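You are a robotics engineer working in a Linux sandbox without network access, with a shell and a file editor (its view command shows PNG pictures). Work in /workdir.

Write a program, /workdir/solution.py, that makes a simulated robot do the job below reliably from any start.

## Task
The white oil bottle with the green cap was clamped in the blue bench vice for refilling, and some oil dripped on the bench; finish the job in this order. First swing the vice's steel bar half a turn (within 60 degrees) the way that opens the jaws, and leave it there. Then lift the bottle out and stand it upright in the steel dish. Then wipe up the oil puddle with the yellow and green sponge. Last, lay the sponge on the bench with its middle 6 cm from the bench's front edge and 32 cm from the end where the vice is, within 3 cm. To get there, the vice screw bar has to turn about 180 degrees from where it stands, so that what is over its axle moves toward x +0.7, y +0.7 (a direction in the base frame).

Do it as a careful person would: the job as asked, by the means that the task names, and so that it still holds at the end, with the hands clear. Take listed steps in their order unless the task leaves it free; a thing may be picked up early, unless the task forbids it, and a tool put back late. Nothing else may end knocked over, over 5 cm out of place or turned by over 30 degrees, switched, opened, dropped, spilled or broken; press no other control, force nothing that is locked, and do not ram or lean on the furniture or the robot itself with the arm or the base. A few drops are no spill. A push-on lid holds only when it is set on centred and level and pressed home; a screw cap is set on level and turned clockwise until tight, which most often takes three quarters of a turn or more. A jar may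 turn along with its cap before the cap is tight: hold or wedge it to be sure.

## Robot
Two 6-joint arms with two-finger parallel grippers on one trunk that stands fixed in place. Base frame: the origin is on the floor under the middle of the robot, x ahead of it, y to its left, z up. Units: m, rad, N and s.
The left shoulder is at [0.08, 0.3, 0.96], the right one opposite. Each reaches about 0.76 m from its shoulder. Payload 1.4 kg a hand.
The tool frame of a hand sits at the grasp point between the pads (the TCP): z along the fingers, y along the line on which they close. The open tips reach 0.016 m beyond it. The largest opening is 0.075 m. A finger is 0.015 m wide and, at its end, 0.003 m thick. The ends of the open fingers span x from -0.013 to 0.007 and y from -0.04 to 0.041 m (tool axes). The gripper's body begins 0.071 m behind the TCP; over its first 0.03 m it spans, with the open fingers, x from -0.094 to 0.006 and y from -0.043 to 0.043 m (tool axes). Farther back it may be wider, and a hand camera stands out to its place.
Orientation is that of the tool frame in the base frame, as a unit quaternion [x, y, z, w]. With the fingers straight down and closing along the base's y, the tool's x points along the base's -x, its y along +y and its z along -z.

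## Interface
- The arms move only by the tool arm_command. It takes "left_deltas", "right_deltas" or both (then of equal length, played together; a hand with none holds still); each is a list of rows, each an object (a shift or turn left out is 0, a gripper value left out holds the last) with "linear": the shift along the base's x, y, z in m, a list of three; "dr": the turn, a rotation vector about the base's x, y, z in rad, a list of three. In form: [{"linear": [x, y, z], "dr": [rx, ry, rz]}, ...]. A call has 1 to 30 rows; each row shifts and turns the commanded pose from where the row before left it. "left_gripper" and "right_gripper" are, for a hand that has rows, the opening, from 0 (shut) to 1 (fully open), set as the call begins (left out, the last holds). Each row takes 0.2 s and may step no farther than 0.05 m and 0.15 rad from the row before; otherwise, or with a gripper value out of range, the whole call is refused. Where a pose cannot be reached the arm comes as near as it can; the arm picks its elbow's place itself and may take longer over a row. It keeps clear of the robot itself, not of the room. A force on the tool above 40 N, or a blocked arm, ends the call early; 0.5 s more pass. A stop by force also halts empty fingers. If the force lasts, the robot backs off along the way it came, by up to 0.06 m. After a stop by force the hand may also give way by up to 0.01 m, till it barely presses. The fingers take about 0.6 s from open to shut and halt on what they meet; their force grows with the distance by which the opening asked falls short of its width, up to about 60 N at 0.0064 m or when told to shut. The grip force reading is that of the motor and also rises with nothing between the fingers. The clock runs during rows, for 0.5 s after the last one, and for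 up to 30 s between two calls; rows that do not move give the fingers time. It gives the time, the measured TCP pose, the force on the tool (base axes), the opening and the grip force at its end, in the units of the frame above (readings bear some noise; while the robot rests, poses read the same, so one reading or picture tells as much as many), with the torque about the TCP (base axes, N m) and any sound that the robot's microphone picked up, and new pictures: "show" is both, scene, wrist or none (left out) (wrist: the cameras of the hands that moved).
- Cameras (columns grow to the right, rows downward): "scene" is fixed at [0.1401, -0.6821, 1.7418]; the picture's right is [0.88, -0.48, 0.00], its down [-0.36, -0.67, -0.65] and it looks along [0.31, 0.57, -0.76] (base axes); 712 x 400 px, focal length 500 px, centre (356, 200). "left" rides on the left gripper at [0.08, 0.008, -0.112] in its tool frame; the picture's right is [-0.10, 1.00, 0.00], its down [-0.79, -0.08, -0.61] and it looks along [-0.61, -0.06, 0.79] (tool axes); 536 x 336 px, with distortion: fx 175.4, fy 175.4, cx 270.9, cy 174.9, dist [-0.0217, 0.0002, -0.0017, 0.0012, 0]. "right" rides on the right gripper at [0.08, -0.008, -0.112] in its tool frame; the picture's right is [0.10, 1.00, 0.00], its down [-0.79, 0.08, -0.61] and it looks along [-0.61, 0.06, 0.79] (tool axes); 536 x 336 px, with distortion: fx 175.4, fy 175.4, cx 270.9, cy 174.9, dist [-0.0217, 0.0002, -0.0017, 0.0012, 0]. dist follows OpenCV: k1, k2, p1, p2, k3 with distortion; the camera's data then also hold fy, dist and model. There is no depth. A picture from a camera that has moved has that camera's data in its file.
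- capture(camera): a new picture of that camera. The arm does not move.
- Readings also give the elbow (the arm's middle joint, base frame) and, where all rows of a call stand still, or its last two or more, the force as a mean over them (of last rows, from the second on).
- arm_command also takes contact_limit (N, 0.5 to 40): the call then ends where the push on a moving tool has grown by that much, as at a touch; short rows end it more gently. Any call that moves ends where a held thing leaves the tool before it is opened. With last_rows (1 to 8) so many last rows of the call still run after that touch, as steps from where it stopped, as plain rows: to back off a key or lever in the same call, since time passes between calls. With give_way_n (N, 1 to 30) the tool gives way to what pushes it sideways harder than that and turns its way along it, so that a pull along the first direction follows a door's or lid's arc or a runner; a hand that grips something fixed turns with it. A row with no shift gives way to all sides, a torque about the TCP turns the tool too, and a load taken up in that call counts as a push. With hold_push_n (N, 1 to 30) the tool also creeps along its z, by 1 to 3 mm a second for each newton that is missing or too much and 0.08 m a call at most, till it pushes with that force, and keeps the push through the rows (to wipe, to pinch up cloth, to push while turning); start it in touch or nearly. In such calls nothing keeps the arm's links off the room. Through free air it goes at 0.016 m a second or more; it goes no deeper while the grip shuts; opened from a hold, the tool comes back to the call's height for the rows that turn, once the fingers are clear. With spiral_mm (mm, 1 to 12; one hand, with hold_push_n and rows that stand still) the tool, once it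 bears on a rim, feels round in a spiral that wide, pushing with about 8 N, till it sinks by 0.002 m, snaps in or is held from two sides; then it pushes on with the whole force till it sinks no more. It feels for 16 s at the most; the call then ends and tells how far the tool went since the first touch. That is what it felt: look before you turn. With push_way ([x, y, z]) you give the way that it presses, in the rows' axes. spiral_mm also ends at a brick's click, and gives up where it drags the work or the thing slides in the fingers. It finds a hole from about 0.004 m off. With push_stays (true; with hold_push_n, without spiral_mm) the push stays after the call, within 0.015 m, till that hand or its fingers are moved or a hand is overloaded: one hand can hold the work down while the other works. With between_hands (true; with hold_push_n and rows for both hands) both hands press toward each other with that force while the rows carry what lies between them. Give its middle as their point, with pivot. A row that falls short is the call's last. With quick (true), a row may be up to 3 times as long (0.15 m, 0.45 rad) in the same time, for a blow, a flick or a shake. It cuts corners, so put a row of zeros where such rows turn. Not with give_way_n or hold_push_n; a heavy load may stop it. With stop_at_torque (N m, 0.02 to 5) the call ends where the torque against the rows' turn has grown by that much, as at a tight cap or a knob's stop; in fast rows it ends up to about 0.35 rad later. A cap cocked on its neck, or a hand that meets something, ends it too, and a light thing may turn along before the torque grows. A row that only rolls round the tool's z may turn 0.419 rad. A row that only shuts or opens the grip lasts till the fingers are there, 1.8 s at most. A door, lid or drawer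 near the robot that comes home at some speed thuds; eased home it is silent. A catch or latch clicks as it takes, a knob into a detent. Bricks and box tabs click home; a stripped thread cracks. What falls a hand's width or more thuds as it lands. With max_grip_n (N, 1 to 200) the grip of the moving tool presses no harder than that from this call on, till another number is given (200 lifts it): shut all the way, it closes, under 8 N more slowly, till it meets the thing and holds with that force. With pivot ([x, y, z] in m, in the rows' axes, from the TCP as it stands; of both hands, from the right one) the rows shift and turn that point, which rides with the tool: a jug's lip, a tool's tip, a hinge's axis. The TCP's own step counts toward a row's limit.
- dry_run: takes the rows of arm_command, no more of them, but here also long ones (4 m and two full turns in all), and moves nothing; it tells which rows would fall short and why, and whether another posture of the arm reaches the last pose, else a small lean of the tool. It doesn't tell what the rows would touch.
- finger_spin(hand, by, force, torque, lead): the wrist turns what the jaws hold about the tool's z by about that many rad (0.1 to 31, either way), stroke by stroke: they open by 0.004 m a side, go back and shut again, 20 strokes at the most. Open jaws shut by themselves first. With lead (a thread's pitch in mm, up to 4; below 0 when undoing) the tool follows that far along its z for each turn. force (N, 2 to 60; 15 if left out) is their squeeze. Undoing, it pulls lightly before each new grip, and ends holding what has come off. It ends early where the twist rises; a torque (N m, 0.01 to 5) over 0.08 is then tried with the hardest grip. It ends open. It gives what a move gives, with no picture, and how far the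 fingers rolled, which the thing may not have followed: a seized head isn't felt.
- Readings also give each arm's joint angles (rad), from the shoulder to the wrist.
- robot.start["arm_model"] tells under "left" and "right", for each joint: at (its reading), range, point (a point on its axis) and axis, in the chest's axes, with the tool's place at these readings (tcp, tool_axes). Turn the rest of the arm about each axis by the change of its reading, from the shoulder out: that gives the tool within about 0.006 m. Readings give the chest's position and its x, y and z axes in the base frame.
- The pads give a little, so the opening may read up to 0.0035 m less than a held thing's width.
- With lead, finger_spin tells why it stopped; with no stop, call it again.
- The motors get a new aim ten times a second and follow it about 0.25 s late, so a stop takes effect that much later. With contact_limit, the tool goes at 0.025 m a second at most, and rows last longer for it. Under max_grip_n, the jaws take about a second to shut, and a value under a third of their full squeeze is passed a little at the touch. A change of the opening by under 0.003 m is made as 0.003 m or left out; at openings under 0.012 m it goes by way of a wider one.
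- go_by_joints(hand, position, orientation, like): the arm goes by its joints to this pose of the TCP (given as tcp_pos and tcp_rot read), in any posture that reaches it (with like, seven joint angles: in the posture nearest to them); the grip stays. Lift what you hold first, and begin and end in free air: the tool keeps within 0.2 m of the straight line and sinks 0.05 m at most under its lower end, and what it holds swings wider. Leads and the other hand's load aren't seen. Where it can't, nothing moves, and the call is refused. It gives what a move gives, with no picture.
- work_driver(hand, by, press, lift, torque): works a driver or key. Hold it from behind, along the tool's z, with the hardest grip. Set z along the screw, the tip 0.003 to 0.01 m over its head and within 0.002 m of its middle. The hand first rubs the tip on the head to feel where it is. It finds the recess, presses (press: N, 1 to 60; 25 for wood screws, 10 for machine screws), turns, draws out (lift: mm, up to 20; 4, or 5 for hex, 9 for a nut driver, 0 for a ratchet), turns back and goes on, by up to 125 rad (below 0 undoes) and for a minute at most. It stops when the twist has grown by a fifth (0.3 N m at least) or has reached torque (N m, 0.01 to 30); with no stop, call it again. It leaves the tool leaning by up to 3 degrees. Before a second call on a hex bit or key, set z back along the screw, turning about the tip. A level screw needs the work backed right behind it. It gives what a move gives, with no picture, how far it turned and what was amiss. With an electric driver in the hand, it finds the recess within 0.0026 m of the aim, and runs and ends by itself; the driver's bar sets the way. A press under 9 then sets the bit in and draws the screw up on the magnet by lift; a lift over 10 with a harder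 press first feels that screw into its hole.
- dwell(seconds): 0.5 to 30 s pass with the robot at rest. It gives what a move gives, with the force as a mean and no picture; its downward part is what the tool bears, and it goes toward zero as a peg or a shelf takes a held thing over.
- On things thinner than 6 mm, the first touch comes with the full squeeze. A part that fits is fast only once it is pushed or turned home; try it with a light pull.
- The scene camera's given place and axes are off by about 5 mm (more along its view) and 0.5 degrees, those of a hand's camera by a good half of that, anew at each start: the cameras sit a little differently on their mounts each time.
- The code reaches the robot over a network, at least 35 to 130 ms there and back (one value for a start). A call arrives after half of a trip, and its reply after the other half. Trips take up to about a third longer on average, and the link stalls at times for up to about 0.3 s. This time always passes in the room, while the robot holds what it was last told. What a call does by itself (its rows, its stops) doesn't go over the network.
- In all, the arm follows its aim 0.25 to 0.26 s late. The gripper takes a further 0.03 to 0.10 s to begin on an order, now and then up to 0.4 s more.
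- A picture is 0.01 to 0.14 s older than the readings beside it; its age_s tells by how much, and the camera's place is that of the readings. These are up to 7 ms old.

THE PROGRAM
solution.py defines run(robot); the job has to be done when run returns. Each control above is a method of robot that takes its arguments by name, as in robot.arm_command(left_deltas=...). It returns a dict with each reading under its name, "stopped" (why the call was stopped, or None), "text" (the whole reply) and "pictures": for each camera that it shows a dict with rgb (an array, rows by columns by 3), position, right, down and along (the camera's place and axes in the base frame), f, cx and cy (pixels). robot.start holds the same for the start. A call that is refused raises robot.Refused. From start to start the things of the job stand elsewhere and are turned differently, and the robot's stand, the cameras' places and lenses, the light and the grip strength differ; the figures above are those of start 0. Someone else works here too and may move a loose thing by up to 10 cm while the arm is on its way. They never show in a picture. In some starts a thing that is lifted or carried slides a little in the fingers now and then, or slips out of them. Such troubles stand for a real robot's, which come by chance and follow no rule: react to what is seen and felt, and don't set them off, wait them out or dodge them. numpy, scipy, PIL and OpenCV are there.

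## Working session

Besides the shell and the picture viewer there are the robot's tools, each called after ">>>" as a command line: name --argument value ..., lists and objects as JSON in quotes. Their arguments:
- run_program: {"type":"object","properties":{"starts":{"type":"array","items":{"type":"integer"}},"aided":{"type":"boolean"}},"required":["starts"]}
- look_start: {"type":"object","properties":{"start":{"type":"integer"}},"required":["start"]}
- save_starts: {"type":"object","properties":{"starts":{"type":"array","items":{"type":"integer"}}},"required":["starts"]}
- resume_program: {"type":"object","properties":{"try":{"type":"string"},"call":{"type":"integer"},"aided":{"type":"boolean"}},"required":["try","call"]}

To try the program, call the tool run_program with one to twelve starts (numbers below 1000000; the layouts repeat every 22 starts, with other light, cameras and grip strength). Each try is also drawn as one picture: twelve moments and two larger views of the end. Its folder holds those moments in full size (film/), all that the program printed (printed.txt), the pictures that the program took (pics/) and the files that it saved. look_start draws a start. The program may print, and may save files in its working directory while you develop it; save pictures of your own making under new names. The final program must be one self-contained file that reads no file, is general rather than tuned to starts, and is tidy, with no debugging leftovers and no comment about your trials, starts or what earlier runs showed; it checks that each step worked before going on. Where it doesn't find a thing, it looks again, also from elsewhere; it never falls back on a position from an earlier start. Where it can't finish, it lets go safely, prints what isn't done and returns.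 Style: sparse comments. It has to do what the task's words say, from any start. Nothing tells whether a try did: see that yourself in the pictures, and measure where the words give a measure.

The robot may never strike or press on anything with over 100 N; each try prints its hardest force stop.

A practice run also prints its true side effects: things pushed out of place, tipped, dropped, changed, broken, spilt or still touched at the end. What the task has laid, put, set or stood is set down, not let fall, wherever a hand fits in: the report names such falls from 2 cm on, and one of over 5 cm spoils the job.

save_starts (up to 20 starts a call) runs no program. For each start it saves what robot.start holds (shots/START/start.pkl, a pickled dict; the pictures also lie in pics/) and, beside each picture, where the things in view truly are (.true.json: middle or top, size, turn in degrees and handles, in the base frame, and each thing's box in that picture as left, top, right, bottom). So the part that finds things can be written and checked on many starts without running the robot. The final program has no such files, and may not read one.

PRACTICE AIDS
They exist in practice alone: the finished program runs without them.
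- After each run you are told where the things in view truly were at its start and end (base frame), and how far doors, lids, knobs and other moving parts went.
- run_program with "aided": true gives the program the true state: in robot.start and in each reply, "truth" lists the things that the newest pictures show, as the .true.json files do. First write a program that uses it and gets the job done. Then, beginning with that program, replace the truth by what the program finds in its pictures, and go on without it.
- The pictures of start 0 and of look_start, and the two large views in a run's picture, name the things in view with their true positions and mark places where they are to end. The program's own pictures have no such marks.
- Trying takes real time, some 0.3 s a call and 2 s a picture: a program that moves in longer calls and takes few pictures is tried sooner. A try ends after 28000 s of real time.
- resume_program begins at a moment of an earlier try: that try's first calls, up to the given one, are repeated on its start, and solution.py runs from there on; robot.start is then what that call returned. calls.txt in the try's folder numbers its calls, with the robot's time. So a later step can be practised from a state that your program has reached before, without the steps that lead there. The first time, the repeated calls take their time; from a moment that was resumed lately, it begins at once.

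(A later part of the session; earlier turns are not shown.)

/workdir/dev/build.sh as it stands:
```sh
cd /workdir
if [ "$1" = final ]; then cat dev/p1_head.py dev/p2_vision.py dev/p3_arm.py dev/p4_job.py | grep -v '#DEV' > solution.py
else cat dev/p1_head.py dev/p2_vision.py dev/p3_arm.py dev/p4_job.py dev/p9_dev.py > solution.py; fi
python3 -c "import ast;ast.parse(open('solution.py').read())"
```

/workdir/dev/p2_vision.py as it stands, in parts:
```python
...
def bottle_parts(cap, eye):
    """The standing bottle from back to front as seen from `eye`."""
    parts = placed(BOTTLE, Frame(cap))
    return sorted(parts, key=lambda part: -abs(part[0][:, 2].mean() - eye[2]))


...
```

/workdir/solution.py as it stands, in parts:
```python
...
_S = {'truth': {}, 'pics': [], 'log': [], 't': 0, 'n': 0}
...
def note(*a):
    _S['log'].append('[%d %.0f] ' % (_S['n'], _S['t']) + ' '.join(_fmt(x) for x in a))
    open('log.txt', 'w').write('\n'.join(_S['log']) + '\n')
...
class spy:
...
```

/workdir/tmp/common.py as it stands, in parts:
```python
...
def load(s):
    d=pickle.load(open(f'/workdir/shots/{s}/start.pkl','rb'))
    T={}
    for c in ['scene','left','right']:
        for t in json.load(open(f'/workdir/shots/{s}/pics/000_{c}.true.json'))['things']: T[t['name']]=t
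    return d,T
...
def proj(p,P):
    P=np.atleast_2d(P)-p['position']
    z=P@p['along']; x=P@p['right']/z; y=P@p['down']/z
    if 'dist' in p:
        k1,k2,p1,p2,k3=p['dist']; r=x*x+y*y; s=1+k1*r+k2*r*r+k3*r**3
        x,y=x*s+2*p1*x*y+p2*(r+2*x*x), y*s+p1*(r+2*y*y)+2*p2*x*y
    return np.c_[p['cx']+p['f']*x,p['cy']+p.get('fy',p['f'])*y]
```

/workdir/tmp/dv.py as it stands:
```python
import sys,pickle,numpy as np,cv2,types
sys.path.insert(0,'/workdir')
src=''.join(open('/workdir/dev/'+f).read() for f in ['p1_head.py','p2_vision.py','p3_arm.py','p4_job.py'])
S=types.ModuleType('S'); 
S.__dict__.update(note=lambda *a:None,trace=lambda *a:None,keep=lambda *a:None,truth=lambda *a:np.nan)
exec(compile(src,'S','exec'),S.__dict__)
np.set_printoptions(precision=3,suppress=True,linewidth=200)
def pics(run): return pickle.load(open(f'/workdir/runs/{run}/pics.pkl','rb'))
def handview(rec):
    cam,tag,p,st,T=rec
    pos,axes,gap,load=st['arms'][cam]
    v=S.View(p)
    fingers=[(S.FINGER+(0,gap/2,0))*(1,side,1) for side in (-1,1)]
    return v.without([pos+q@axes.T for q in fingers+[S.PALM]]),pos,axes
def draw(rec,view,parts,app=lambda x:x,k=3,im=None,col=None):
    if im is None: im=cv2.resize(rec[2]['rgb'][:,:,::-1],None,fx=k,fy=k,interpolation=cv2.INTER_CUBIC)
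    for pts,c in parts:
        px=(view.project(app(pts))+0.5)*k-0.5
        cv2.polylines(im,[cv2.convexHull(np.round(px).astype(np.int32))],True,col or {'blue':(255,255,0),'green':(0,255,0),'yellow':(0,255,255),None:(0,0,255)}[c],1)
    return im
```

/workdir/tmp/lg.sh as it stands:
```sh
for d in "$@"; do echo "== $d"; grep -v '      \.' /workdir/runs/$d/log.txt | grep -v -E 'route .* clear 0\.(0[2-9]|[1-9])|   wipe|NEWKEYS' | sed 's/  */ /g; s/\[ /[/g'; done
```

```bash
cd /workdir && cat > tmp/brief.sh <<'E'
for d in /workdir/runs/$1*; do echo "== $(basename $d)"; grep -E 'SLIP|STOP|SOUND|FAILED|CRASH|None|turned|gripped|lift |oil left|laid|touch|over dish|route .* clear (-|0\.00)' $d/log.txt | grep -v '      \.' | sed 's/  */ /g; s/\[ /[/g' | cut -c1-170 | grep -E "${2:-.}"; done
E
sh tmp/brief.sh 016 | grep -v -E 'turned|touch' 
```

```text
== 016_start52
[54 78] gripped 0.021 31.900 [1. 0.5 2.2]
[55 80] lift [1.3 -0.8 4.1] lead [-1.3 -1.4 12.9] 0.880 0.021 [0.656 0.015 1.004] 1 pitch 13.709
[56 82] lift [-6.6 -7.8 35.2] lead [-0.9 0.3 23.3] 0.897 0.021 [0.65 0.009 1.035] 2 pitch 11.874
[57 83] lift [-9.6 -9.8 64.4] lead [-2. -0.7 26.9] 0.925 0.021 [0.65 0.011 1.064] 7 pitch 7.565
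[58 84] lift [-14.9 -13.1 90.5] lead [-1.5 -2. 26.6] 0.941 0.021 [0.647 0.01 1.09 ] 10 pitch 4.519
[60 91] over dish 0.021 32.200 [0.616 -0.353 0.88 ] [0.598 -0.344 0.901] [0.597 -0.34 1.01 ] 2
[97 129] gripped 0.037 9.800
[113 158] oil left 0
[127 180] laid [-0.7 4.1 0. ]
== 016_start57
[57 85] gripped 0.022 31.800 [0.539 -0.305 -1.104]
[58 86] lift [0. -0.2 9.8] lead [0.7 1.8 7.7] 1.056 0.022 [0.655 0.013 1.015] 3 pitch 7.869
[59 88] lift [0.8 -0.3 34.2] lead [-0.2 2.1 19.5] 0.974 0.022 [0.656 0.014 1.038] 2 pitch 6.921
[60 90] lift [-0.1 -0.8 65.4] lead [-1.6 1.4 23. ] 0.871 0.022 [0.657 0.015 1.069] 2 pitch 5.462
[61 91] lift [-6.1 -4. 90.1] lead [-1.7 -0.9 24.6] 0.899 0.022 [0.652 0.016 1.094] 4 pitch 2.563
[63 98] over dish 0.022 31.400 [0.596 -0.337 0.88 ] [0.605 -0.327 0.901] [0.601 -0.333 1.017] 3
[97 137] gripped 0.034 8.800
[116 169] oil left 0
[129 190] laid [0.7 -2.3 0. ]
== 016_start58
[53 82] gripped 0.022 31.300 [1.5 -0.1 -4.3]
[54 83] lift [-0.7 -3.4 -1.8] lead [-2.9 0.5 22.9] 0.869 0.022 [0.689 -0.021 1.005] 1 pitch 12.766
[55 85] lift [-7.6 -8.5 45.3] lead [-2.5 1.7 23.2] 0.883 0.022 [0.686 -0.023 1.052] 4 pitch 8.125
[56 87] lift [-10. -8.7 61.1] lead [-3.3 -0.4 30.1] 0.901 0.022 [0.685 -0.021 1.068] 7 pitch 5.831
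[57 88] lift [-14.3 -10.5 90.6] lead [-3.3 -4.4 29.8] 0.883 0.022 [0.683 -0.02 1.097] 10 pitch 2.656
[60 96] over dish 0.022 31.500 [0.627 -0.37 0.88 ] [0.622 -0.368 0.901] [0.62 -0.362 1.01 ] 2
[94 140] gripped 0.035 9.300
[113 180] oil left 0
[127 202] laid [0.843 0.479 0. ]
== 016_start60
[54 82] gripped 0.023 33.100 [1.102 0.004 -1.189]
[55 83] lift [-0.3 -3. 7.6] lead [1.5 4. 10.4] 1.223 0.023 [0.652 -0.058 1.012] 2 pitch 14.467
[56 85] lift [1.3 -0.4 35.3] lead [0.2 4.4 21.1] 1.136 0.023 [0.656 -0.055 1.039] 1 pitch 12.993
[57 87] lift [-0.1 0.4 74.7] lead [0.3 4. 15.4] 0.993 0.023 [0.655 -0.054 1.079] 1 pitch 11.715
[58 88] lift [-1.2 0. 88. ] lead [-0.6 2. 19.4] 0.955 0.022 [0.655 -0.053 1.092] 1 pitch 10.891
[61 96] over dish 0.022 32.300 [0.587 -0.399 0.88 ] [0.595 -0.396 0.901] [0.589 -0.391 1.014] 1
[101 138] gripped 0.033 9.700
[117 169] oil left 0
[131 190] laid [-0.3 2.9 -0. ]
== 016_start61
[52 80] gripped 0.022 33.000 [1.014 -0.147 0.455]
[53 81] lift [-0.7 -0.7 8.6] lead [1.6 2.5 9.7] 1.115 0.022 [0.653 0.013 1.012] 2 pitch 7.887
[54 83] lift [0.4 -1.1 47. ] lead [1.2 3.7 8.7] 0.976 0.022 [0.655 0.015 1.05 ] 0 pitch 6.255
[55 84] lift [-1.3 0.3 65.2] lead [0.9 1.9 12.6] 0.918 0.022 [0.655 0.015 1.067] 1 pitch 5.306
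[56 86] lift [-2.6 -1.8 76.4] lead [-2.7 -2.5 27.9] 0.934 0.022 [0.654 0.018 1.078] 3 pitch 3.456
[57 87] lift [-4.3 -6. 90.2] lead [-4.5 -2.7 29.4] 0.934 0.022 [0.654 0.015 1.091] 4 pitch 2.061
[59 94] over dish 0.022 32.700 [0.599 -0.333 0.88 ] [0.604 -0.337 0.901] [0.6 -0.332 1.01 ] 2
[92 132] gripped 0.033 9.400
[108 162] oil left 0
[123 186] laid [3.3 -1.9 0. ]
== 016_start62
[53 80] gripped 0.022 33.100 [1.034 -0.142 1.342]
[54 82] lift [0.4 -0.4 2.1] lead [-1.9 -2.4 14.2] 0.876 0.022 [0.691 -0.021 1.004] 2 pitch 10.130
[55 84] lift [-5.9 -7.8 30.2] lead [-2.3 -0.7 29.7] 0.897 0.022 [0.686 -0.026 1.031] 3 pitch 8.241
[56 86] lift [-9.1 -9.3 66.6] lead [-4.2 -2. 31.1] 0.901 0.022 [0.686 -0.023 1.067] 7 pitch 3.483
[57 87] lift [-13.7 -12. 90.6] lead [-5.1 -4.2 30.7] 0.911 0.022 [0.684 -0.023 1.092] 10 pitch 0.689
[59 94] over dish 0.022 33.600 [0.643 -0.389 0.88 ] [0.637 -0.378 0.901] [0.63 -0.373 1.01 ] 3
[89 134] gripped 0.036 9.000
[105 164] oil left 0
[119 188] laid [2.2 -4.6 0. ]
== 016_start63
[51 75] gripped 0.021 30.900 [1.728 1.145 1.225]
[52 76] lift [1.5 -0.4 19.6] lead [-0.1 -0.3 5.1] 2.014 0.021 [0.402 0.523 1.022] 1 pitch 20.319
[53 78] lift [0.8 -0.3 44.1] lead [-0.9 -0.1 7. ] 1.916 0.021 [0.402 0.522 1.047] 1 pitch 20.316
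[54 79] lift [-1.5 -1.7 68.1] lead [0.5 1.6 7.8] 1.822 0.021 [0.4 0.52 1.071] 1 pitch 20.316
[55 80] lift [-1.3 1. 92.4] lead [1.8 0.5 7.4] 1.707 0.021 [0.4 0.524 1.095] 0 pitch 20.117
[58 88] over dish 0.021 30.900 [0.603 0.217 0.88 ] [0.608 0.223 0.901] [0.602 0.233 1.006] 2
[91 124] gripped 0.034 9.400
[92 125] route left 16 clear 0.003
[103 146] route left 11 clear -0.002
[105 150] oil left 0
[117 168] laid [0. -4.8 0. ]
== 016_start68
[2 4] route left 15 clear -0.003
[54 78] gripped 0.021 31.300 [-0.416 1.118 0.522]
[55 80] lift [0.4 -1.3 9.9] lead [0.3 2.6 8.7] 1.196 0.021 [0.452 0.172 1.013] 2 pitch 15.577
[56 81] lift [-0.2 0.1 44.1] lead [0.6 2.5 10.6] 1.077 0.021 [0.452 0.174 1.047] 1 pitch 14.241
[57 83] lift [-0. 0.3 71.7] lead [0.6 2.2 7.8] 0.920 0.021 [0.452 0.175 1.075] 1 pitch 14.120
[58 84] lift [1. 0.1 77.5] lead [-0.4 -3.8 22.2] 0.934 0.021 [0.451 0.179 1.079] 2 pitch 12.540
[59 85] lift [1.6 -5.4 88.3] lead [-2. -4.2 25.7] 0.929 0.021 [0.451 0.174 1.091] 2 pitch 11.790
[62 93] over dish 0.021 31.400 [0.667 -0.109 0.88 ] [0.67 -0.122 0.901] [0.657 -0.109 1.013] 1
[96 133] gripped 0.033 9.500
[110 163] oil left 0
[124 186] laid [-1.6 3.8 0. ]
```

```bash
cd /workdir && python3 - <<'E'
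import pickle
d=pickle.load(open('shots/0/start.pkl','rb'))
print([k for k in d]); print(d['arm_model']['right']['range'])
E
cat > dev/x_drop.py <<'E'


# practice only: stage a drop while something is carried
import sys
PLAN = dict(what='bottle', shares=[0.0, 0.15, 0.35, 0.55, 0.8, 0.99])
_getattr = spy.__getattr__
def _staged(s, k):
    g = _getattr(s, k)
    if k != 'arm_command': return g
    def h(**kw):
        job = _S.get('job'); names = []
        f = sys._getframe(1)
        while f: names.append(f.f_code.co_name); f = f.f_back
        if job and job.holder and job.holder.load and 'travel' in names and PLAN['step'] in names and not _S.get('dropped'):
            _S['dropped'] = True
            key = job.holder.name + '_deltas'; rows = kw[key]
            share = PLAN['shares'][int(s.start['pictures']['scene']['rgb'].sum()) % len(PLAN['shares'])]
            n = int(share * len(rows))
            if n: g(**{key: rows[:n]})
            note('STAGED DROP', share, n, len(rows))
            g(**{key: [{}] * 2, job.holder.name + '_gripper': min(1, job.holder.gap / 0.075 + PLAN['extra'])})
            return g(**{key: rows[n:n + 2] + [{}] * 3, job.holder.name + '_gripper': 0})
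        return g(**kw)
    return h
spy.__getattr__ = _staged
E
sh dev/build.sh; cat dev/x_drop.py >> solution.py; echo "PLAN.update(step='stand_bottle', extra=0.06)" >> solution.py
```

```text
['stopped', 'text', 'time', 'left_tcp_pos', 'left_tcp_rot', 'left_wrist_force', 'left_ft_torque', 'left_finger_gap', 'left_grip_force', 'left_joint angles', 'left_elbow', 'right_tcp_pos', 'right_tcp_rot', 'right_wrist_force', 'right_ft_torque', 'right_finger_gap', 'right_grip_force', 'right_joint angles', 'right_elbow', 'chest position', 'chest axes', 'pictures', 'arm_model']
[[-2.58309, 3.01942], [-1.53589, 2.05949], [0.0, 0.0], [0.03491, 3.05433], [-1.53589, 1.53589], [0.03491, 3.10669], [-2.05949, 2.05949]]
```

>>> run_program --starts '[0,1,3,4,2,19,8]' --aided true

```text
start 0: the program ran to its end; ended at 134 s after 77 calls; force stops 0; side effects: oil bottle tipped; oil bottle was dropped, not set down; sponge was laid on the spill, not wiped over it; silicone oil bottle was let fall 7 cm into its place; picture: runs/017_start0/film.png
truly, at the start (base frame, m): vice screw bar middle [0.587, 0.078, 0.926], turned to 2880.0 degrees (shut 0.0, open 200.0); silicone oil bottle middle [0.658, 0.014, 1.004], turned -135.0 degrees; steel parts dish middle [0.587, -0.332, 0.901], turned -135.0 degrees; sponge middle [0.433, -0.385, 0.896]; ink pad middle [0.265, -0.548, 0.888], turned -135.0 degrees; battery charger middle [0.509, -0.537, 0.904], turned -135.0 degrees; spare battery pack middle [0.523, -0.552, 0.927], turned -135.0 degrees; left side bench drawer middle [0.623, -0.379, 0.741], slid to 0.0 (shut 0.0, open 0.385); vice jaw middle [0.64, 0.025, 0.95], slid to 0.048 (shut 0.0, open 0.08); lid middle [0.658, 0.014, 1.061], turned -135.0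 degrees
truly, at the end (base frame, m): vice screw bar middle [0.585, 0.08, 0.926], turned to 3050.8 degrees (shut 0.0, open 200.0); silicone oil bottle middle [0.566, -0.319, 0.925], turned -137.0 degrees; steel parts dish middle [0.587, -0.332, 0.901], turned -135.0 degrees; sponge middle [0.433, -0.385, 0.896]; side bench top top [0.366, -0.748, 0.88], turned -135.0 degrees; rubber stamp middle [0.156, -0.636, 0.919], turned -135.0 degrees; ink pad middle [0.265, -0.548, 0.888], turned -135.0 degrees; parts scale tare button middle [0.289, -0.721, 0.899], slid to -0.0 (shut 0.0, open 0.002); parts scale middle [0.389, -0.742, 0.889], turned -135.0 degrees; motor test switch middle [0.092, -0.87, 0.951], turned to 0.0 degrees (shut 0.0, open 60.0); spare battery pack middle [0.523, -0.552, 0.927], turned -135.0 degrees; battery charger middle [0.509, -0.537, 0.904], turned -135.0 degrees; motor test stand cord middle [0.265, -0.921, 0.889]
truly, parts that move: vice screw bar turns from 0 (shut) to 200 (open) degrees: 2880 at the start, 2880 to 3050.8 on the way, 3050.8 at the end; left side bench drawer slides from 0 (shut) to 385 (open) mm: 0 at the start, 0 to 0 on the way, 0 at the end; vice jaw slides from 0 (shut) to 80 (open) mm: 48 at the start, 48 to 50.8 on the way, 50.8 at the end; top right small parts cabinet drawer slides from 0 (shut) to 125 (open) mm: 0 at the start, 0 to 0 on the way, 0 at the end; second right small parts cabinet drawer slides from 0 (shut) to 125 (open) mm: 0 at the start, 0 to 0 on the way, 0 at the end; third right small parts cabinet drawer slides from 0 (shut) to 125 (open) mm: 0 at the start, 0 to 0 on the way, 0 at the end; top third small parts cabinet drawer slides from 0 (shut) to 125 (open) mm: 0 at the start, 0 to 0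 on the way, 0 at the end; second third small parts cabinet drawer slides from 0 (shut) to 125 (open) mm: 0 at the start, 0 to 0 on the way, 0 at the end
Stopped: the standing bottle was not found. Not done: standing the bottle in the dish, wiping up the oil, laying the sponge down.

start 1: the program ran to its end; ended at 130 s after 79 calls; force stops 0; side effects: oil bottle tipped; oil bottle was dropped, not set down; sponge was laid on the spill, not wiped over it; picture: runs/017_start1/film.png
truly, at the start (base frame, m): vice screw bar middle [0.622, 0.043, 0.926], turned to 2880.0 degrees (shut 0.0, open 200.0); silicone oil bottle middle [0.693, -0.021, 1.004], turned -135.0 degrees; steel parts dish middle [0.622, -0.368, 0.901], turned -135.0 degrees; sponge middle [0.448, -0.339, 0.896]; side bench top top [0.402, -0.783, 0.88], turned -135.0 degrees; ink pad middle [0.3, -0.583, 0.888], turned -135.0 degrees; battery charger middle [0.544, -0.573, 0.904], turned -135.0 degrees; spare battery pack middle [0.559, -0.587, 0.927], turned -135.0 degrees; rubber stamp middle [0.191, -0.672, 0.919], turned -135.0 degrees; left side bench drawer middle [0.658, -0.414, 0.741], slid to 0.0 (shut 0.0, open 0.385); vice jaw middle [0.675, -0.01, 0.95], slid to 0.048 (shut 0.0, open 0.08)
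truly, at the end (base frame, m): vice screw bar middle [0.62, 0.044, 0.926], turned to 3044.1 degrees (shut 0.0, open 200.0); silicone oil bottle middle [0.73, -0.214, 0.902], turned 46.0 degrees; steel parts dish middle [0.622, -0.368, 0.901], turned -135.0 degrees; sponge middle [0.448, -0.339, 0.896]; side bench top top [0.402, -0.783, 0.88], turned -135.0 degrees; ink pad middle [0.3, -0.583, 0.888], turned -135.0 degrees; battery charger middle [0.544, -0.573, 0.904], turned -135.0 degrees; spare battery pack middle [0.559, -0.587, 0.927], turned -135.0 degrees; rubber stamp middle [0.191, -0.672, 0.919], turned -135.0 degrees; parts scale tare button middle [0.325, -0.756, 0.899], slid to -0.0 (shut 0.0, open 0.002)
truly, parts that move: vice screw bar turns from 0 (shut) to 200 (open) degrees: 2880 at the start, 2880 to 3044.1 on the way, 3044.1 at the end; left side bench drawer slides from 0 (shut) to 385 (open) mm: 0 at the start, 0 to 0 on the way, 0 at the end; vice jaw slides from 0 (shut) to 80 (open) mm: 48 at the start, 48 to 50.7 on the way, 50.7 at the end; top third small parts cabinet drawer slides from 0 (shut) to 125 (open) mm: 0 at the start, 0 to 0 on the way, 0 at the end; top right small parts cabinet drawer slides from 0 (shut) to 125 (open) mm: 0 at the start, 0 to 0 on the way, 0 at the end; second third small parts cabinet drawer slides from 0 (shut) to 125 (open) mm: 0 at the start, 0 to 0 on the way, 0 at the end; second right small parts cabinet drawer slides from 0 (shut) to 125 (open) mm: 0 at the start, 0 to 0 on the way, 0 at the end; top second small parts cabinet drawer slides from 0 (shut) to 125 (open) mm: 0 at the start, 0 to 0 on the way, 0 at the end
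Stopped: the standing bottle was not found. Not done: standing the bottle in the dish, wiping up the oil, laying the sponge down.

start 3: the program ran to its end; ended at 207 s after 141 calls; force stops 0; side effects: none; picture: runs/017_start3/film.png
truly, at the start (base frame, m): vice screw bar middle [0.551, 0.043, 0.926], turned to 2880.0 degrees (shut 0.0, open 200.0); silicone oil bottle middle [0.621, -0.029, 1.004], turned -32.0 degrees; steel parts dish middle [0.554, -0.387, 0.901], turned -57.0 degrees; sponge middle [0.424, -0.292, 0.896]; side bench top top [0.331, -0.783, 0.88], turned -135.0 degrees; ink pad middle [0.23, -0.583, 0.888], turned -135.0 degrees; battery charger middle [0.474, -0.573, 0.904], turned -135.0 degrees; left side bench drawer middle [0.587, -0.414, 0.741], slid to 0.0 (shut 0.0, open 0.385); spare battery pack middle [0.488, -0.587, 0.927], turned -135.0 degrees; vice jaw middle [0.604, -0.01, 0.95], slid to 0.048 (shut 0.0, open 0.08); rubber stamp middle [0.12, -0.672, 0.919], turned -135.0 degrees; lid middle [0.621, -0.029, 1.061], turned -32.0 degrees
truly, at the end (base frame, m): vice screw bar middle [0.549, 0.045, 0.926], turned to 3057.5 degrees (shut 0.0, open 200.0); silicone oil bottle middle [0.559, -0.382, 0.955], turned -67.0 degrees; steel parts dish middle [0.554, -0.387, 0.901], turned -57.0 degrees; sponge middle [0.545, -0.219, 0.896]; side bench top top [0.331, -0.783, 0.88], turned -135.0 degrees; lid middle [0.559, -0.382, 1.012], turned -67.0 degrees; ink pad middle [0.23, -0.583, 0.888], turned -135.0 degrees; spare battery pack middle [0.488, -0.587, 0.927], turned -135.0 degrees; battery charger middle [0.474, -0.573, 0.904], turned -135.0 degrees; rubber stamp middle [0.12, -0.672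, 0.919], turned -135.0 degrees; parts scale tare button middle [0.254, -0.756, 0.899], slid to -0.0 (shut 0.0, open 0.002)
truly, parts that move: vice screw bar turns from 0 (shut) to 200 (open) degrees: 2880 at the start, 2880 to 3057.5 on the way, 3057.5 at the end; left side bench drawer slides from 0 (shut) to 385 (open) mm: 0 at the start, 0 to 0 on the way, 0 at the end; vice jaw slides from 0 (shut) to 80 (open) mm: 48 at the start, 48 to 51 on the way, 51 at the end; parts scale tare button slides from 0 (shut) to 2 (open) mm: -0 at the start, -0 to -0 on the way, -0 at the end; top right small parts cabinet drawer slides from 0 (shut) to 125 (open) mm: 0 at the start, 0 to 0 on the way, 0 at the end; second right small parts cabinet drawer slides from 0 (shut) to 125 (open) mm: 0 at the start, 0 to 0 on the way, 0 at the end; third right small parts cabinet drawer slides from 0 (shut) to 125 (open) mm: 0 at the start, 0 to 0 on the way, 0 at the end; second third small parts cabinet drawer slides from 0 (shut) to 125 (open) mm: 0 at the start, 0 to 0 on the way, 0 at the end

start 4: the program ran to its end; ended at 148 s after 88 calls; force stops 0; side effects: oil bottle tipped; oil bottle was dropped, not set down; sponge was laid on the spill, not wiped over it; picture: runs/017_start4/film.png
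truly, at the start (base frame, m): vice screw bar middle [0.622, 0.043, 0.926], turned to 2880.0 degrees (shut 0.0, open 200.0); silicone oil bottle middle [0.693, -0.021, 1.004], turned -135.0 degrees; steel parts dish middle [0.622, -0.368, 0.901], turned -135.0 degrees; sponge middle [0.452, -0.39, 0.896]; side bench top top [0.402, -0.783, 0.88], turned -135.0 degrees; ink pad middle [0.3, -0.583, 0.888], turned -135.0 degrees; battery charger middle [0.544, -0.573, 0.904], turned -135.0 degrees; spare battery pack middle [0.559, -0.587, 0.927], turned -135.0 degrees; rubber stamp middle [0.191, -0.672, 0.919], turned -135.0 degrees; left side bench drawer middle [0.658, -0.414, 0.741], slid to 0.0 (shut 0.0, open 0.385); vice jaw middle [0.675, -0.01, 0.95], slid to 0.048 (shut 0.0, open 0.08)
truly, at the end (base frame, m): vice screw bar middle [0.62, 0.044, 0.926], turned to 3042.0 degrees (shut 0.0, open 200.0); silicone oil bottle middle [0.638, -0.167, 0.023], turned -98.0 degrees; steel parts dish middle [0.622, -0.368, 0.901], turned -135.0 degrees; sponge middle [0.452, -0.39, 0.896]; side bench top top [0.402, -0.783, 0.88], turned -135.0 degrees; ink pad middle [0.3, -0.583, 0.888], turned -135.0 degrees; battery charger middle [0.544, -0.573, 0.904], turned -135.0 degrees; spare battery pack middle [0.559, -0.587, 0.927], turned -135.0 degrees; rubber stamp middle [0.191, -0.672, 0.919], turned -135.0 degrees; parts scale tare button middle [0.325, -0.756, 0.899], slid to -0.0 (shut 0.0, open 0.002)
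truly, parts that move: vice screw bar turns from 0 (shut) to 200 (open) degrees: 2880 at the start, 2880 to 3042 on the way, 3042 at the end; left side bench drawer slides from 0 (shut) to 385 (open) mm: 0 at the start, 0 to 0 on the way, 0 at the end; vice jaw slides from 0 (shut) to 80 (open) mm: 48 at the start, 48 to 50.7 on the way, 50.7 at the end; parts scale tare button slides from 0 (shut) to 2 (open) mm: -0 at the start, -0 to -0 on the way, -0 at the end
Stopped: the standing bottle was not found. Not done: standing the bottle in the dish, wiping up the oil, laying the sponge down.

start 2: the program ran to its end; ended at 125 s after 82 calls; force stops 0; side effects: oil bottle tipped; oil bottle was dropped, not set down; sponge was laid on the spill, not wiped over it; picture: runs/017_start2/film.png
truly, at the start (base frame, m): vice screw bar middle [0.36, 0.17, 0.926], turned to 2880.0 degrees (shut 0.0, open 200.0); silicone oil bottle middle [0.455, 0.175, 1.004], turned -90.0 degrees; steel parts dish middle [0.67, -0.122, 0.901], turned -177.0 degrees; sponge middle [0.546, -0.263, 0.896]; vice jaw middle [0.435, 0.17, 0.95], slid to 0.048 (shut 0.0, open 0.08); lid middle [0.455, 0.175, 1.061], turned -90.0 degrees; ink pad middle [0.575, -0.5, 0.888], turned -90.0 degrees; battery charger middle [0.74, -0.32, 0.904], turned -90.0 degrees; spare battery pack middle [0.76, -0.32, 0.927], turned -90.0 degrees; rubber stamp middle [0.56, -0.64, 0.919], turned -90.0 degrees; left side bench drawer middle [0.708, -0.127, 0.741], slid to 0.0 (shut 0.0, open 0.385); parts scale tare button middle [0.714, -0.605, 0.899], slid to -0.0 (shut 0.0, open 0.002); route card middle [0.8, 0.1, 0.881], turned -90.0 degrees
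truly, at the end (base frame, m): vice screw bar middle [0.357, 0.17, 0.926], turned to 3060.1 degrees (shut 0.0, open 200.0); steel parts dish middle [0.67, -0.122, 0.901], turned -177.0 degrees; sponge middle [0.546, -0.263, 0.896]; side bench top top [0.788, -0.57, 0.88], turned -90.0 degrees; vice jaw middle [0.432, 0.17, 0.95], slid to 0.051 (shut 0.0, open 0.08); ink pad middle [0.575, -0.5, 0.888], turned -90.0 degrees; rubber stamp middle [0.56, -0.64, 0.919], turned -90.0 degrees
truly, parts that move: vice screw bar turns from 0 (shut) to 200 (open) degrees: 2880 at the start, 2880 to 3060.1 on the way, 3060.1 at the end; vice jaw slides from 0 (shut) to 80 (open) mm: 48 at the start, 48 to 51 on the way, 51 at the end; left side bench drawer slides from 0 (shut) to 385 (open) mm: 0 at the start, 0 to 0 on the way, 0 at the end; parts scale tare button slides from 0 (shut) to 2 (open) mm: -0 at the start, -0 to -0 on the way, -0 at the end; top third small parts cabinet drawer slides from 0 (shut) to 125 (open) mm: 0 at the start, 0 to 0 on the way, 0 at the end
Stopped: the standing bottle was not found. Not done: standing the bottle in the dish, wiping up the oil, laying the sponge down.

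start 19: the program ran to its end; ended at 158 s after 84 calls; force stops 0; side effects: oil bottle tipped; oil bottle was dropped, not set down; sponge was laid on the spill, not wiped over it; picture: runs/017_start19/film.png
truly, at the start (base frame, m): vice screw bar middle [0.31, 0.52, 0.926], turned to 2880.0 degrees (shut 0.0, open 200.0); silicone oil bottle middle [0.405, 0.525, 1.004], turned -90.0 degrees; steel parts dish middle [0.608, 0.223, 0.901], turned 83.0 degrees; sponge middle [0.462, 0.2, 0.896]; side bench top top [0.738, -0.22, 0.88], turned -90.0 degrees; rubber stamp middle [0.51, -0.29, 0.919], turned -90.0 degrees; ink pad middle [0.525, -0.15, 0.888], turned -90.0 degrees; vice jaw middle [0.385, 0.52, 0.95], slid to 0.048 (shut 0.0, open 0.08); lid middle [0.405, 0.525, 1.061], turned -90.0 degrees; motor test switch middle [0.63, -0.5, 0.951], turned to 0.0 degrees (shut 0.0, open 60.0); right side bench drawer middle [0.658, -0.422, 0.741], slid to 0.0 (shut 0.0, open 0.385); parts scale middle [0.75, -0.2, 0.889], turned -90.0 degrees; motor test stand cord middle [0.789, -0.414, 0.889]; battery charger middle [0.69, 0.03, 0.904], turned -90.0 degrees
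truly, at the end (base frame, m): vice screw bar middle [0.307, 0.52, 0.926], turned to 3056.0 degrees (shut 0.0, open 200.0); silicone oil bottle middle [0.375, 0.507, 1.029], turned -94.0 degrees; steel parts dish middle [0.608, 0.223, 0.901], turned 83.0 degrees; sponge middle [0.462, 0.2, 0.896]; side bench top top [0.738, -0.22, 0.88], turned -90.0 degrees; rubber stamp middle [0.51, -0.29, 0.919], turned -90.0 degrees; ink pad middle [0.525, -0.15, 0.888], turned -90.0 degrees; lid middle [0.32, 0.507, 1.044], turned -94.0 degrees; motor test switch middle [0.63, -0.5, 0.951], turned to 0.0 degrees (shut 0.0, open 60.0)
truly, parts that move: vice screw bar turns from 0 (shut) to 200 (open) degrees: 2880 at the start, 2880 to 3056 on the way, 3056 at the end; vice jaw slides from 0 (shut) to 80 (open) mm: 48 at the start, 48 to 50.9 on the way, 50.9 at the end; motor test switch turns from 0 (shut) to 60 (open) degrees: 0 at the start, 0 to 0 on the way, 0 at the end; right side bench drawer slides from 0 (shut) to 385 (open) mm: 0 at the start, 0 to 0 on the way, 0 at the end; left side bench drawer slides from 0 (shut) to 385 (open) mm: 0 at the start, 0 to 0 on the way, 0 at the end; parts scale tare button slides from 0 (shut) to 2 (open) mm: -0 at the start, -0 to -0 on the way, -0 at the end
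Stopped: the standing bottle was not found. Not done: standing the bottle in the dish, wiping up the oil, laying the sponge down.

start 8: the program ran to its end; ended at 162 s after 111 calls; force stops 0; side effects: oil bottle tipped; oil bottle was dropped, not set down; sponge was laid on the spill, not wiped over it; picture: runs/017_start8/film.png
truly, at the start (base frame, m): vice screw bar middle [0.587, 0.078, 0.926], turned to 2880.0 degrees (shut 0.0, open 200.0); silicone oil bottle middle [0.658, 0.014, 1.004], turned -135.0 degrees; steel parts dish middle [0.598, -0.344, 0.901], turned -139.0 degrees; sponge middle [0.481, -0.269, 0.896]; side bench top top [0.366, -0.748, 0.88], turned -135.0 degrees; ink pad middle [0.265, -0.548, 0.888], turned -135.0 degrees; battery charger middle [0.509, -0.537, 0.904], turned -135.0 degrees; spare battery pack middle [0.523, -0.552, 0.927], turned -135.0 degrees; left side bench drawer middle [0.623, -0.379, 0.741], slid to 0.0 (shut 0.0, open 0.385); vice jaw middle [0.64, 0.025, 0.95], slid to 0.048 (shut 0.0, open 0.08); rubber stamp middle [0.156, -0.636, 0.919], turned -135.0 degrees; lid middle [0.658, 0.014, 1.061], turned -135.0 degrees
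truly, at the end (base frame, m): vice screw bar middle [0.585, 0.08, 0.926], turned to 3054.6 degrees (shut 0.0, open 200.0); silicone oil bottle middle [0.518, -0.199, 0.903], turned 39.0 degrees; steel parts dish middle [0.598, -0.344, 0.901], turned -139.0 degrees; sponge middle [0.48, -0.269, 0.896]; side bench top top [0.366, -0.748, 0.88], turned -135.0 degrees; ink pad middle [0.265, -0.548, 0.888], turned -135.0 degrees; battery charger middle [0.509, -0.537, 0.904], turned -135.0 degrees; spare battery pack middle [0.523, -0.552, 0.927], turned -135.0 degrees; lid middle [0.482, -0.155, 0.903], turned 39.0 degrees; rubber stamp middle [0.156, -0.636, 0.919], turned -135.0 degrees; parts scale tare button middle [0.289, -0.721, 0.899], slid to -0.0 (shut 0.0, open 0.002); parts scale middle [0.389, -0.742, 0.889], turned -135.0 degrees
truly, parts that move: vice screw bar turns from 0 (shut) to 200 (open) degrees: 2880 at the start, 2880 to 3054.6 on the way, 3054.6 at the end; left side bench drawer slides from 0 (shut) to 385 (open) mm: 0 at the start, 0 to 0 on the way, 0 at the end; vice jaw slides from 0 (shut) to 80 (open) mm: 48 at the start, 48 to 50.9 on the way, 50.9 at the end; top right small parts cabinet drawer slides from 0 (shut) to 125 (open) mm: 0 at the start, 0 to 0 on the way, 0 at the end; top third small parts cabinet drawer slides from 0 (shut) to 125 (open) mm: 0 at the start, 0 to 0 on the way, 0 at the end; second right small parts cabinet drawer slides from 0 (shut) to 125 (open) mm: 0 at the start, 0 to 0 on the way, 0 at the end; second third small parts cabinet drawer slides from 0 (shut) to 125 (open) mm: 0 at the start, 0 to 0 on the way, 0 at the end; third right small parts cabinet drawer slides from 0 (shut) to 125 (open) mm: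 0 at the start, 0 to 0 on the way, 0 at the end
Stopped: the bottle does not stand in the dish. Not done: standing the bottle in the dish, wiping up the oil, laying the sponge down.
```

```bash
cd /workdir && sh dev/build.sh; for d in runs/017*; do echo "== $d"; grep -A14 STAGED $d/log.txt | grep -v '      \.' | cut -c1-150 | head -8; done; python3 - <<'E'
import pickle,glob,cv2,numpy as np
ims=[]
for d in sorted(glob.glob('runs/017*')):
    P=pickle.load(open(d+'/pics.pkl','rb'))
    r=[p for p in P if p[0]=='scene' and p[1].startswith('views')][2]
    im=r[2]['rgb'][:,:,::-1].copy()
    import sys; sys.path.insert(0,'tmp'); from common import proj
    o=r[3]['job']['bench']; c,s=np.cos(o[1]),np.sin(o[1])
    u=proj(r[2],o[0]+np.array([0.17*c-0.08*s,0.17*s+0.08*c,0]))[0].astype(int)
    im=cv2.copyMakeBorder(im,150,150,150,150,cv2.BORDER_CONSTANT)[u[1]+60:u[1]+240,u[0]+30:u[0]+270]
    im=cv2.resize(im,None,fx=2,fy=2,interpolation=cv2.INTER_CUBIC); cv2.putText(im,d[9:],(5,25),0,0.7,(0,255,255),2); ims.append(im)
while len(ims)%3: ims.append(ims[0]*0)
cv2.imwrite('tmp/v.png',np.vstack([np.hstack(ims[i:i+3]) for i in range(0,len(ims),3)]))
E
```

```text
== runs/017_start0
[58 91] STAGED DROP 0.990 29 30
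[60 93] SLIPPED [ 0.598 -0.337  1.093] 0.000
[63 98] route right 19 clear 0.042
[65 102] find_bottle None 0.350
[65 102] route right 20 clear 0.038
[67 107] route right 20 clear 0.055
[68 112] find_bottle None 0.350
[68 112] route right 14 clear 0.073
== runs/017_start1
[60 94] STAGED DROP 0.550 16 30
[61 95] SOUND heard thud
[61 95] NEWKEYS {'heard': 'thud'}
[62 97] SLIPPED [ 0.648 -0.251  1.147] 0.000
[65 101] route right 15 clear 0.046
[67 104] find_bottle None 0.350
[67 104] route right 11 clear 0.048
[69 108] route right 11 clear 0.055
== runs/017_start19
[63 100] STAGED DROP 0.150 4 30
[65 103] SLIPPED [0.462 0.489 1.195] 0.000
[68 108] route left 20 clear 0.036
[70 112] find_bottle None 0.350
[70 112] route left 28 clear 0.037
[72 119] route left 28 clear 0.038
[73 125] find_bottle None 0.350
[73 125] route left 32 clear 0.034
== runs/017_start2
[58 87] STAGED DROP 0.550 16 30
[59 88] SOUND heard thud, thud
[59 88] NEWKEYS {'heard': 'thud, thud'}
[60 90] SOUND heard thud
[60 90] SLIPPED [0.575 0.022 1.156] 0.000
[63 94] route right 18 clear 0.040
[65 98] find_bottle None 0.350
[65 98] route left 13 clear 0.053
== runs/017_start3
[58 86] STAGED DROP 0.000 0 30
[59 87] SOUND heard thud
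[59 87] NEWKEYS {'heard': 'thud'}
[60 89] SLIPPED [ 0.592 -0.045  1.177] 0.001
[63 93] route right 17 clear 0.046
[65 97] find_bottle [ 0.617 -0.033  1.061] 0.804
[65 97] bottle [ 0.617 -0.033  1.061] err [ 7.6 -0.3  7.1] 0
[66 97] dish [ 0.554 -0.395  0.88 ] err [ 7.6 -1.   7.1]
== runs/017_start4
[69 111] STAGED DROP 0.350 10 30
[70 112] SOUND heard thud, thud, thud
[70 112] NEWKEYS {'heard': 'thud, thud, thud'}
[71 114] SLIPPED [ 0.655 -0.141  1.205] 0.000
[74 119] route right 16 clear 0.031
[76 123] find_bottle None 0.350
[76 123] route right 12 clear 0.086
[78 126] route right 12 clear 0.111
== runs/017_start8
[58 88] STAGED DROP 0.800 24 30
[59 90] SOUND heard thud, thud
[59 90] NEWKEYS {'heard': 'thud, thud'}
[60 91] SLIPPED [ 0.629 -0.281  1.142] 0.000
[63 96] route right 15 clear 0.047
[65 99] find_bottle [ 0.576 -0.209  0.999] 0.408
[65 99] bottle [ 0.576 -0.209  0.999] err [ 58.9 -19.2  37. ] 90
[66 99] dish [ 0.605 -0.331  0.88 ] err [ 8.1  3.7 -2. ]
```

View /workdir/tmp/v.png

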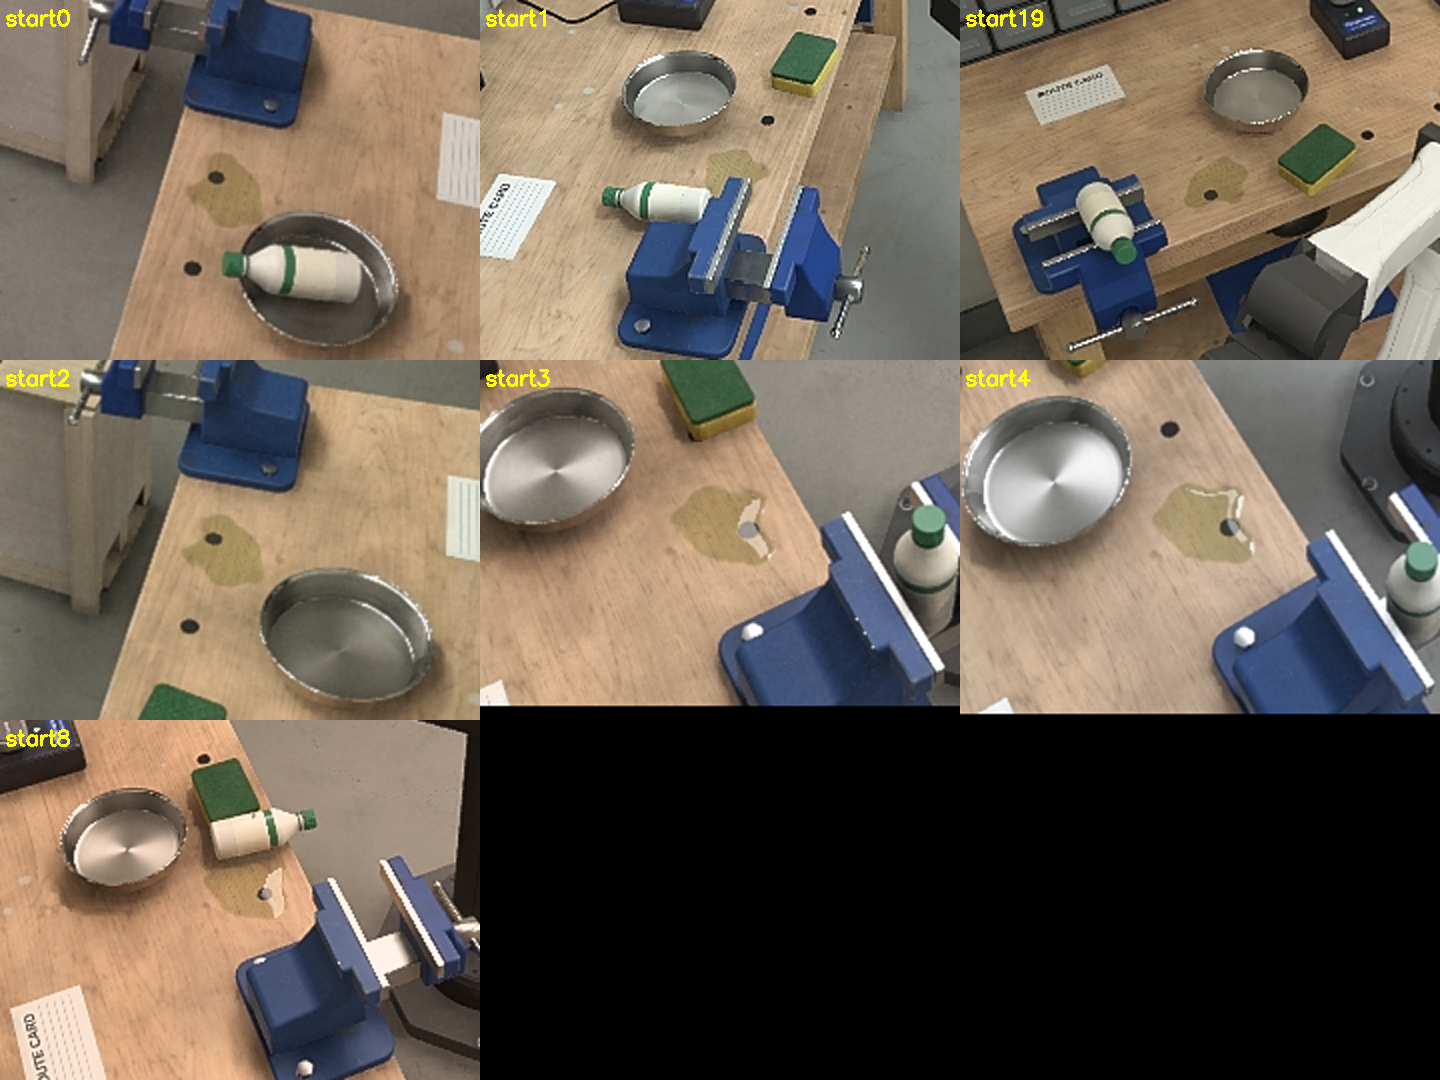

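```bash
cd /workdir && sh tmp/lg.sh 017_start4 | cut -c1-190 | sed -n 12,40p; grep -B6 -A2 -E 'STOPPED' runs/017_start4/log.txt | cut -c1-160 | head -30
```

```text
[41 65] bar angle 160.500 end -0.125 hub err [-7.4 -3.7 21.6] TRUE 162.000
[41 65] turned 163.500
[43 70] dish [0.621 -0.382 0.88 ] err [-7. -3.2 21.6]
[44 70] find_bottle [0.691 -0.031 1.061] 0.722
[44 70] bottle [0.691 -0.031 1.061] err [-6.3 0.6 21.6] 0
[47 77] cap fit [93.4 32.9 33.9] [-0.9 7.5 4.6] 0.314 1.000 err [87.1 33.5 63.5]
[52 85] find_bottle [0.691 -0.031 1.061] 0.721
[52 85] bottle [0.691 -0.031 1.061] err [-6. 0.3 21.6] 0
[53 85] dish [0.621 -0.382 0.88 ] err [-7. -3.2 21.6]
[56 91] cap fit [10. -2.7 -31. ] [-0. 3.3 -0.1] 0.875 1.000 err [4. -2.3 -1.5]
[56 91] bottle plan right 12.000 0.541 strain 0
[59 94] cap fit [-0.3 -1.2 -2. ] [0.1 2.1 -0. ] 0.885 1.000 err [3.7 -3.5 -3.5]
[59 94] bottle plan right 12.000 0.622 strain 0
[64 102] gripped 0.023 31.800 [0.156 -0.074 -0.384]
[65 103] lift [-1.8 -2.3 2.9] lead [1.5 1.2 13.5] 0.894 0.023 [0.689 -0.023 1.006] 2 pitch 13.477
[66 105] lift [-1.7 -3.3 28.2] lead [-1.9 -0.7 31.1] 0.874 0.023 [0.691 -0.021 1.031] 2 pitch 10.714
[67 107] lift [-9.2 -8.4 74.3] lead [-1.9 -1.6 25. ] 0.911 0.023 [0.687 -0.023 1.079] 7 pitch 5.325
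[68 108] lift [-10.7 -11.3 85. ] lead [-3.4 -2.7 30.7] 0.901 0.023 [0.686 -0.025 1.089] 8 pitch 4.539
[69 111] STAGED DROP 0.350 10 30
[70 112] SOUND heard thud, thud, thud
[71 114] SLIPPED [0.655 -0.141 1.205] 0.000
[76 123] find_bottle None 0.350
[79 130] find_bottle None 0.350
[82 136] find_bottle None 0.350
[85 143] find_bottle None 0.350
[88 148] find_bottle None 0.350
[88 148] FAILED the standing bottle was not found
```

```bash
cd /workdir/tmp && cat > t19.py <<'E'
from dv import *
P=pics('017_start4')
idx=[i for i,p in enumerate(P) if p[1].startswith('see_cap')]
ims=[]
for i in idx[:2]:
    rec=P[i]; v,pos,axes=handview(rec); J=rec[3]['job']
    cap=J['cap']+J['offset']+0.008*S.UP
    parts=S.bottle_parts(cap,v.position)
    class F(S.Fit):
        def _descend(s,blur,noise=0.6):
            print('  blur',round(blur,1),s.motion*1000); super()._descend(blur,noise)
    f=F(v,parts,pos,[0.015]*3,(0.03,0.03,0.005),0.04)
    print(f.shift*1000,f.overlap)
    im=draw(rec,v,parts,k=2,col=(0,0,255)); im=draw(rec,v,parts,f.apparent,k=2,im=im)
    g=cv2.resize((np.dstack([v.clear*0.3,v.colours['green'],v.clear*0.3])*255).astype(np.uint8),None,fx=2,fy=2)
    ims.append(np.hstack([im[:,200:900],g[:,200:900]]))
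cv2.imwrite('v.png',np.vstack(ims))
E
python3 t19.py
```

```text
  blur 4.8 [ 1.712 -1.495 19.425  0.     0.     0.   ]
  blur 2.4 [27.364  7.137 14.844 -3.345 18.395 -0.076]
  blur 1.2 [69.461 23.158 19.811 25.492 76.161 -0.057]
  blur 1.0 [ 85.39   27.323  23.422  77.387 118.975   1.877]
[93.378 32.915 33.897] 0.313819
  blur 4.9 [  1.571  -6.99  -35.536   0.      0.      0.   ]
  blur 2.4 [  5.838  -4.118 -34.898  -6.399   6.216  -0.062]
  blur 1.2 [  8.074  -3.413 -33.302 -12.465  26.658  -0.348]
  blur 1.0 [  9.211  -2.823 -31.994 -19.794  40.82   -0.529]
[ 10.006  -2.685 -31.038] 0.87520814
```

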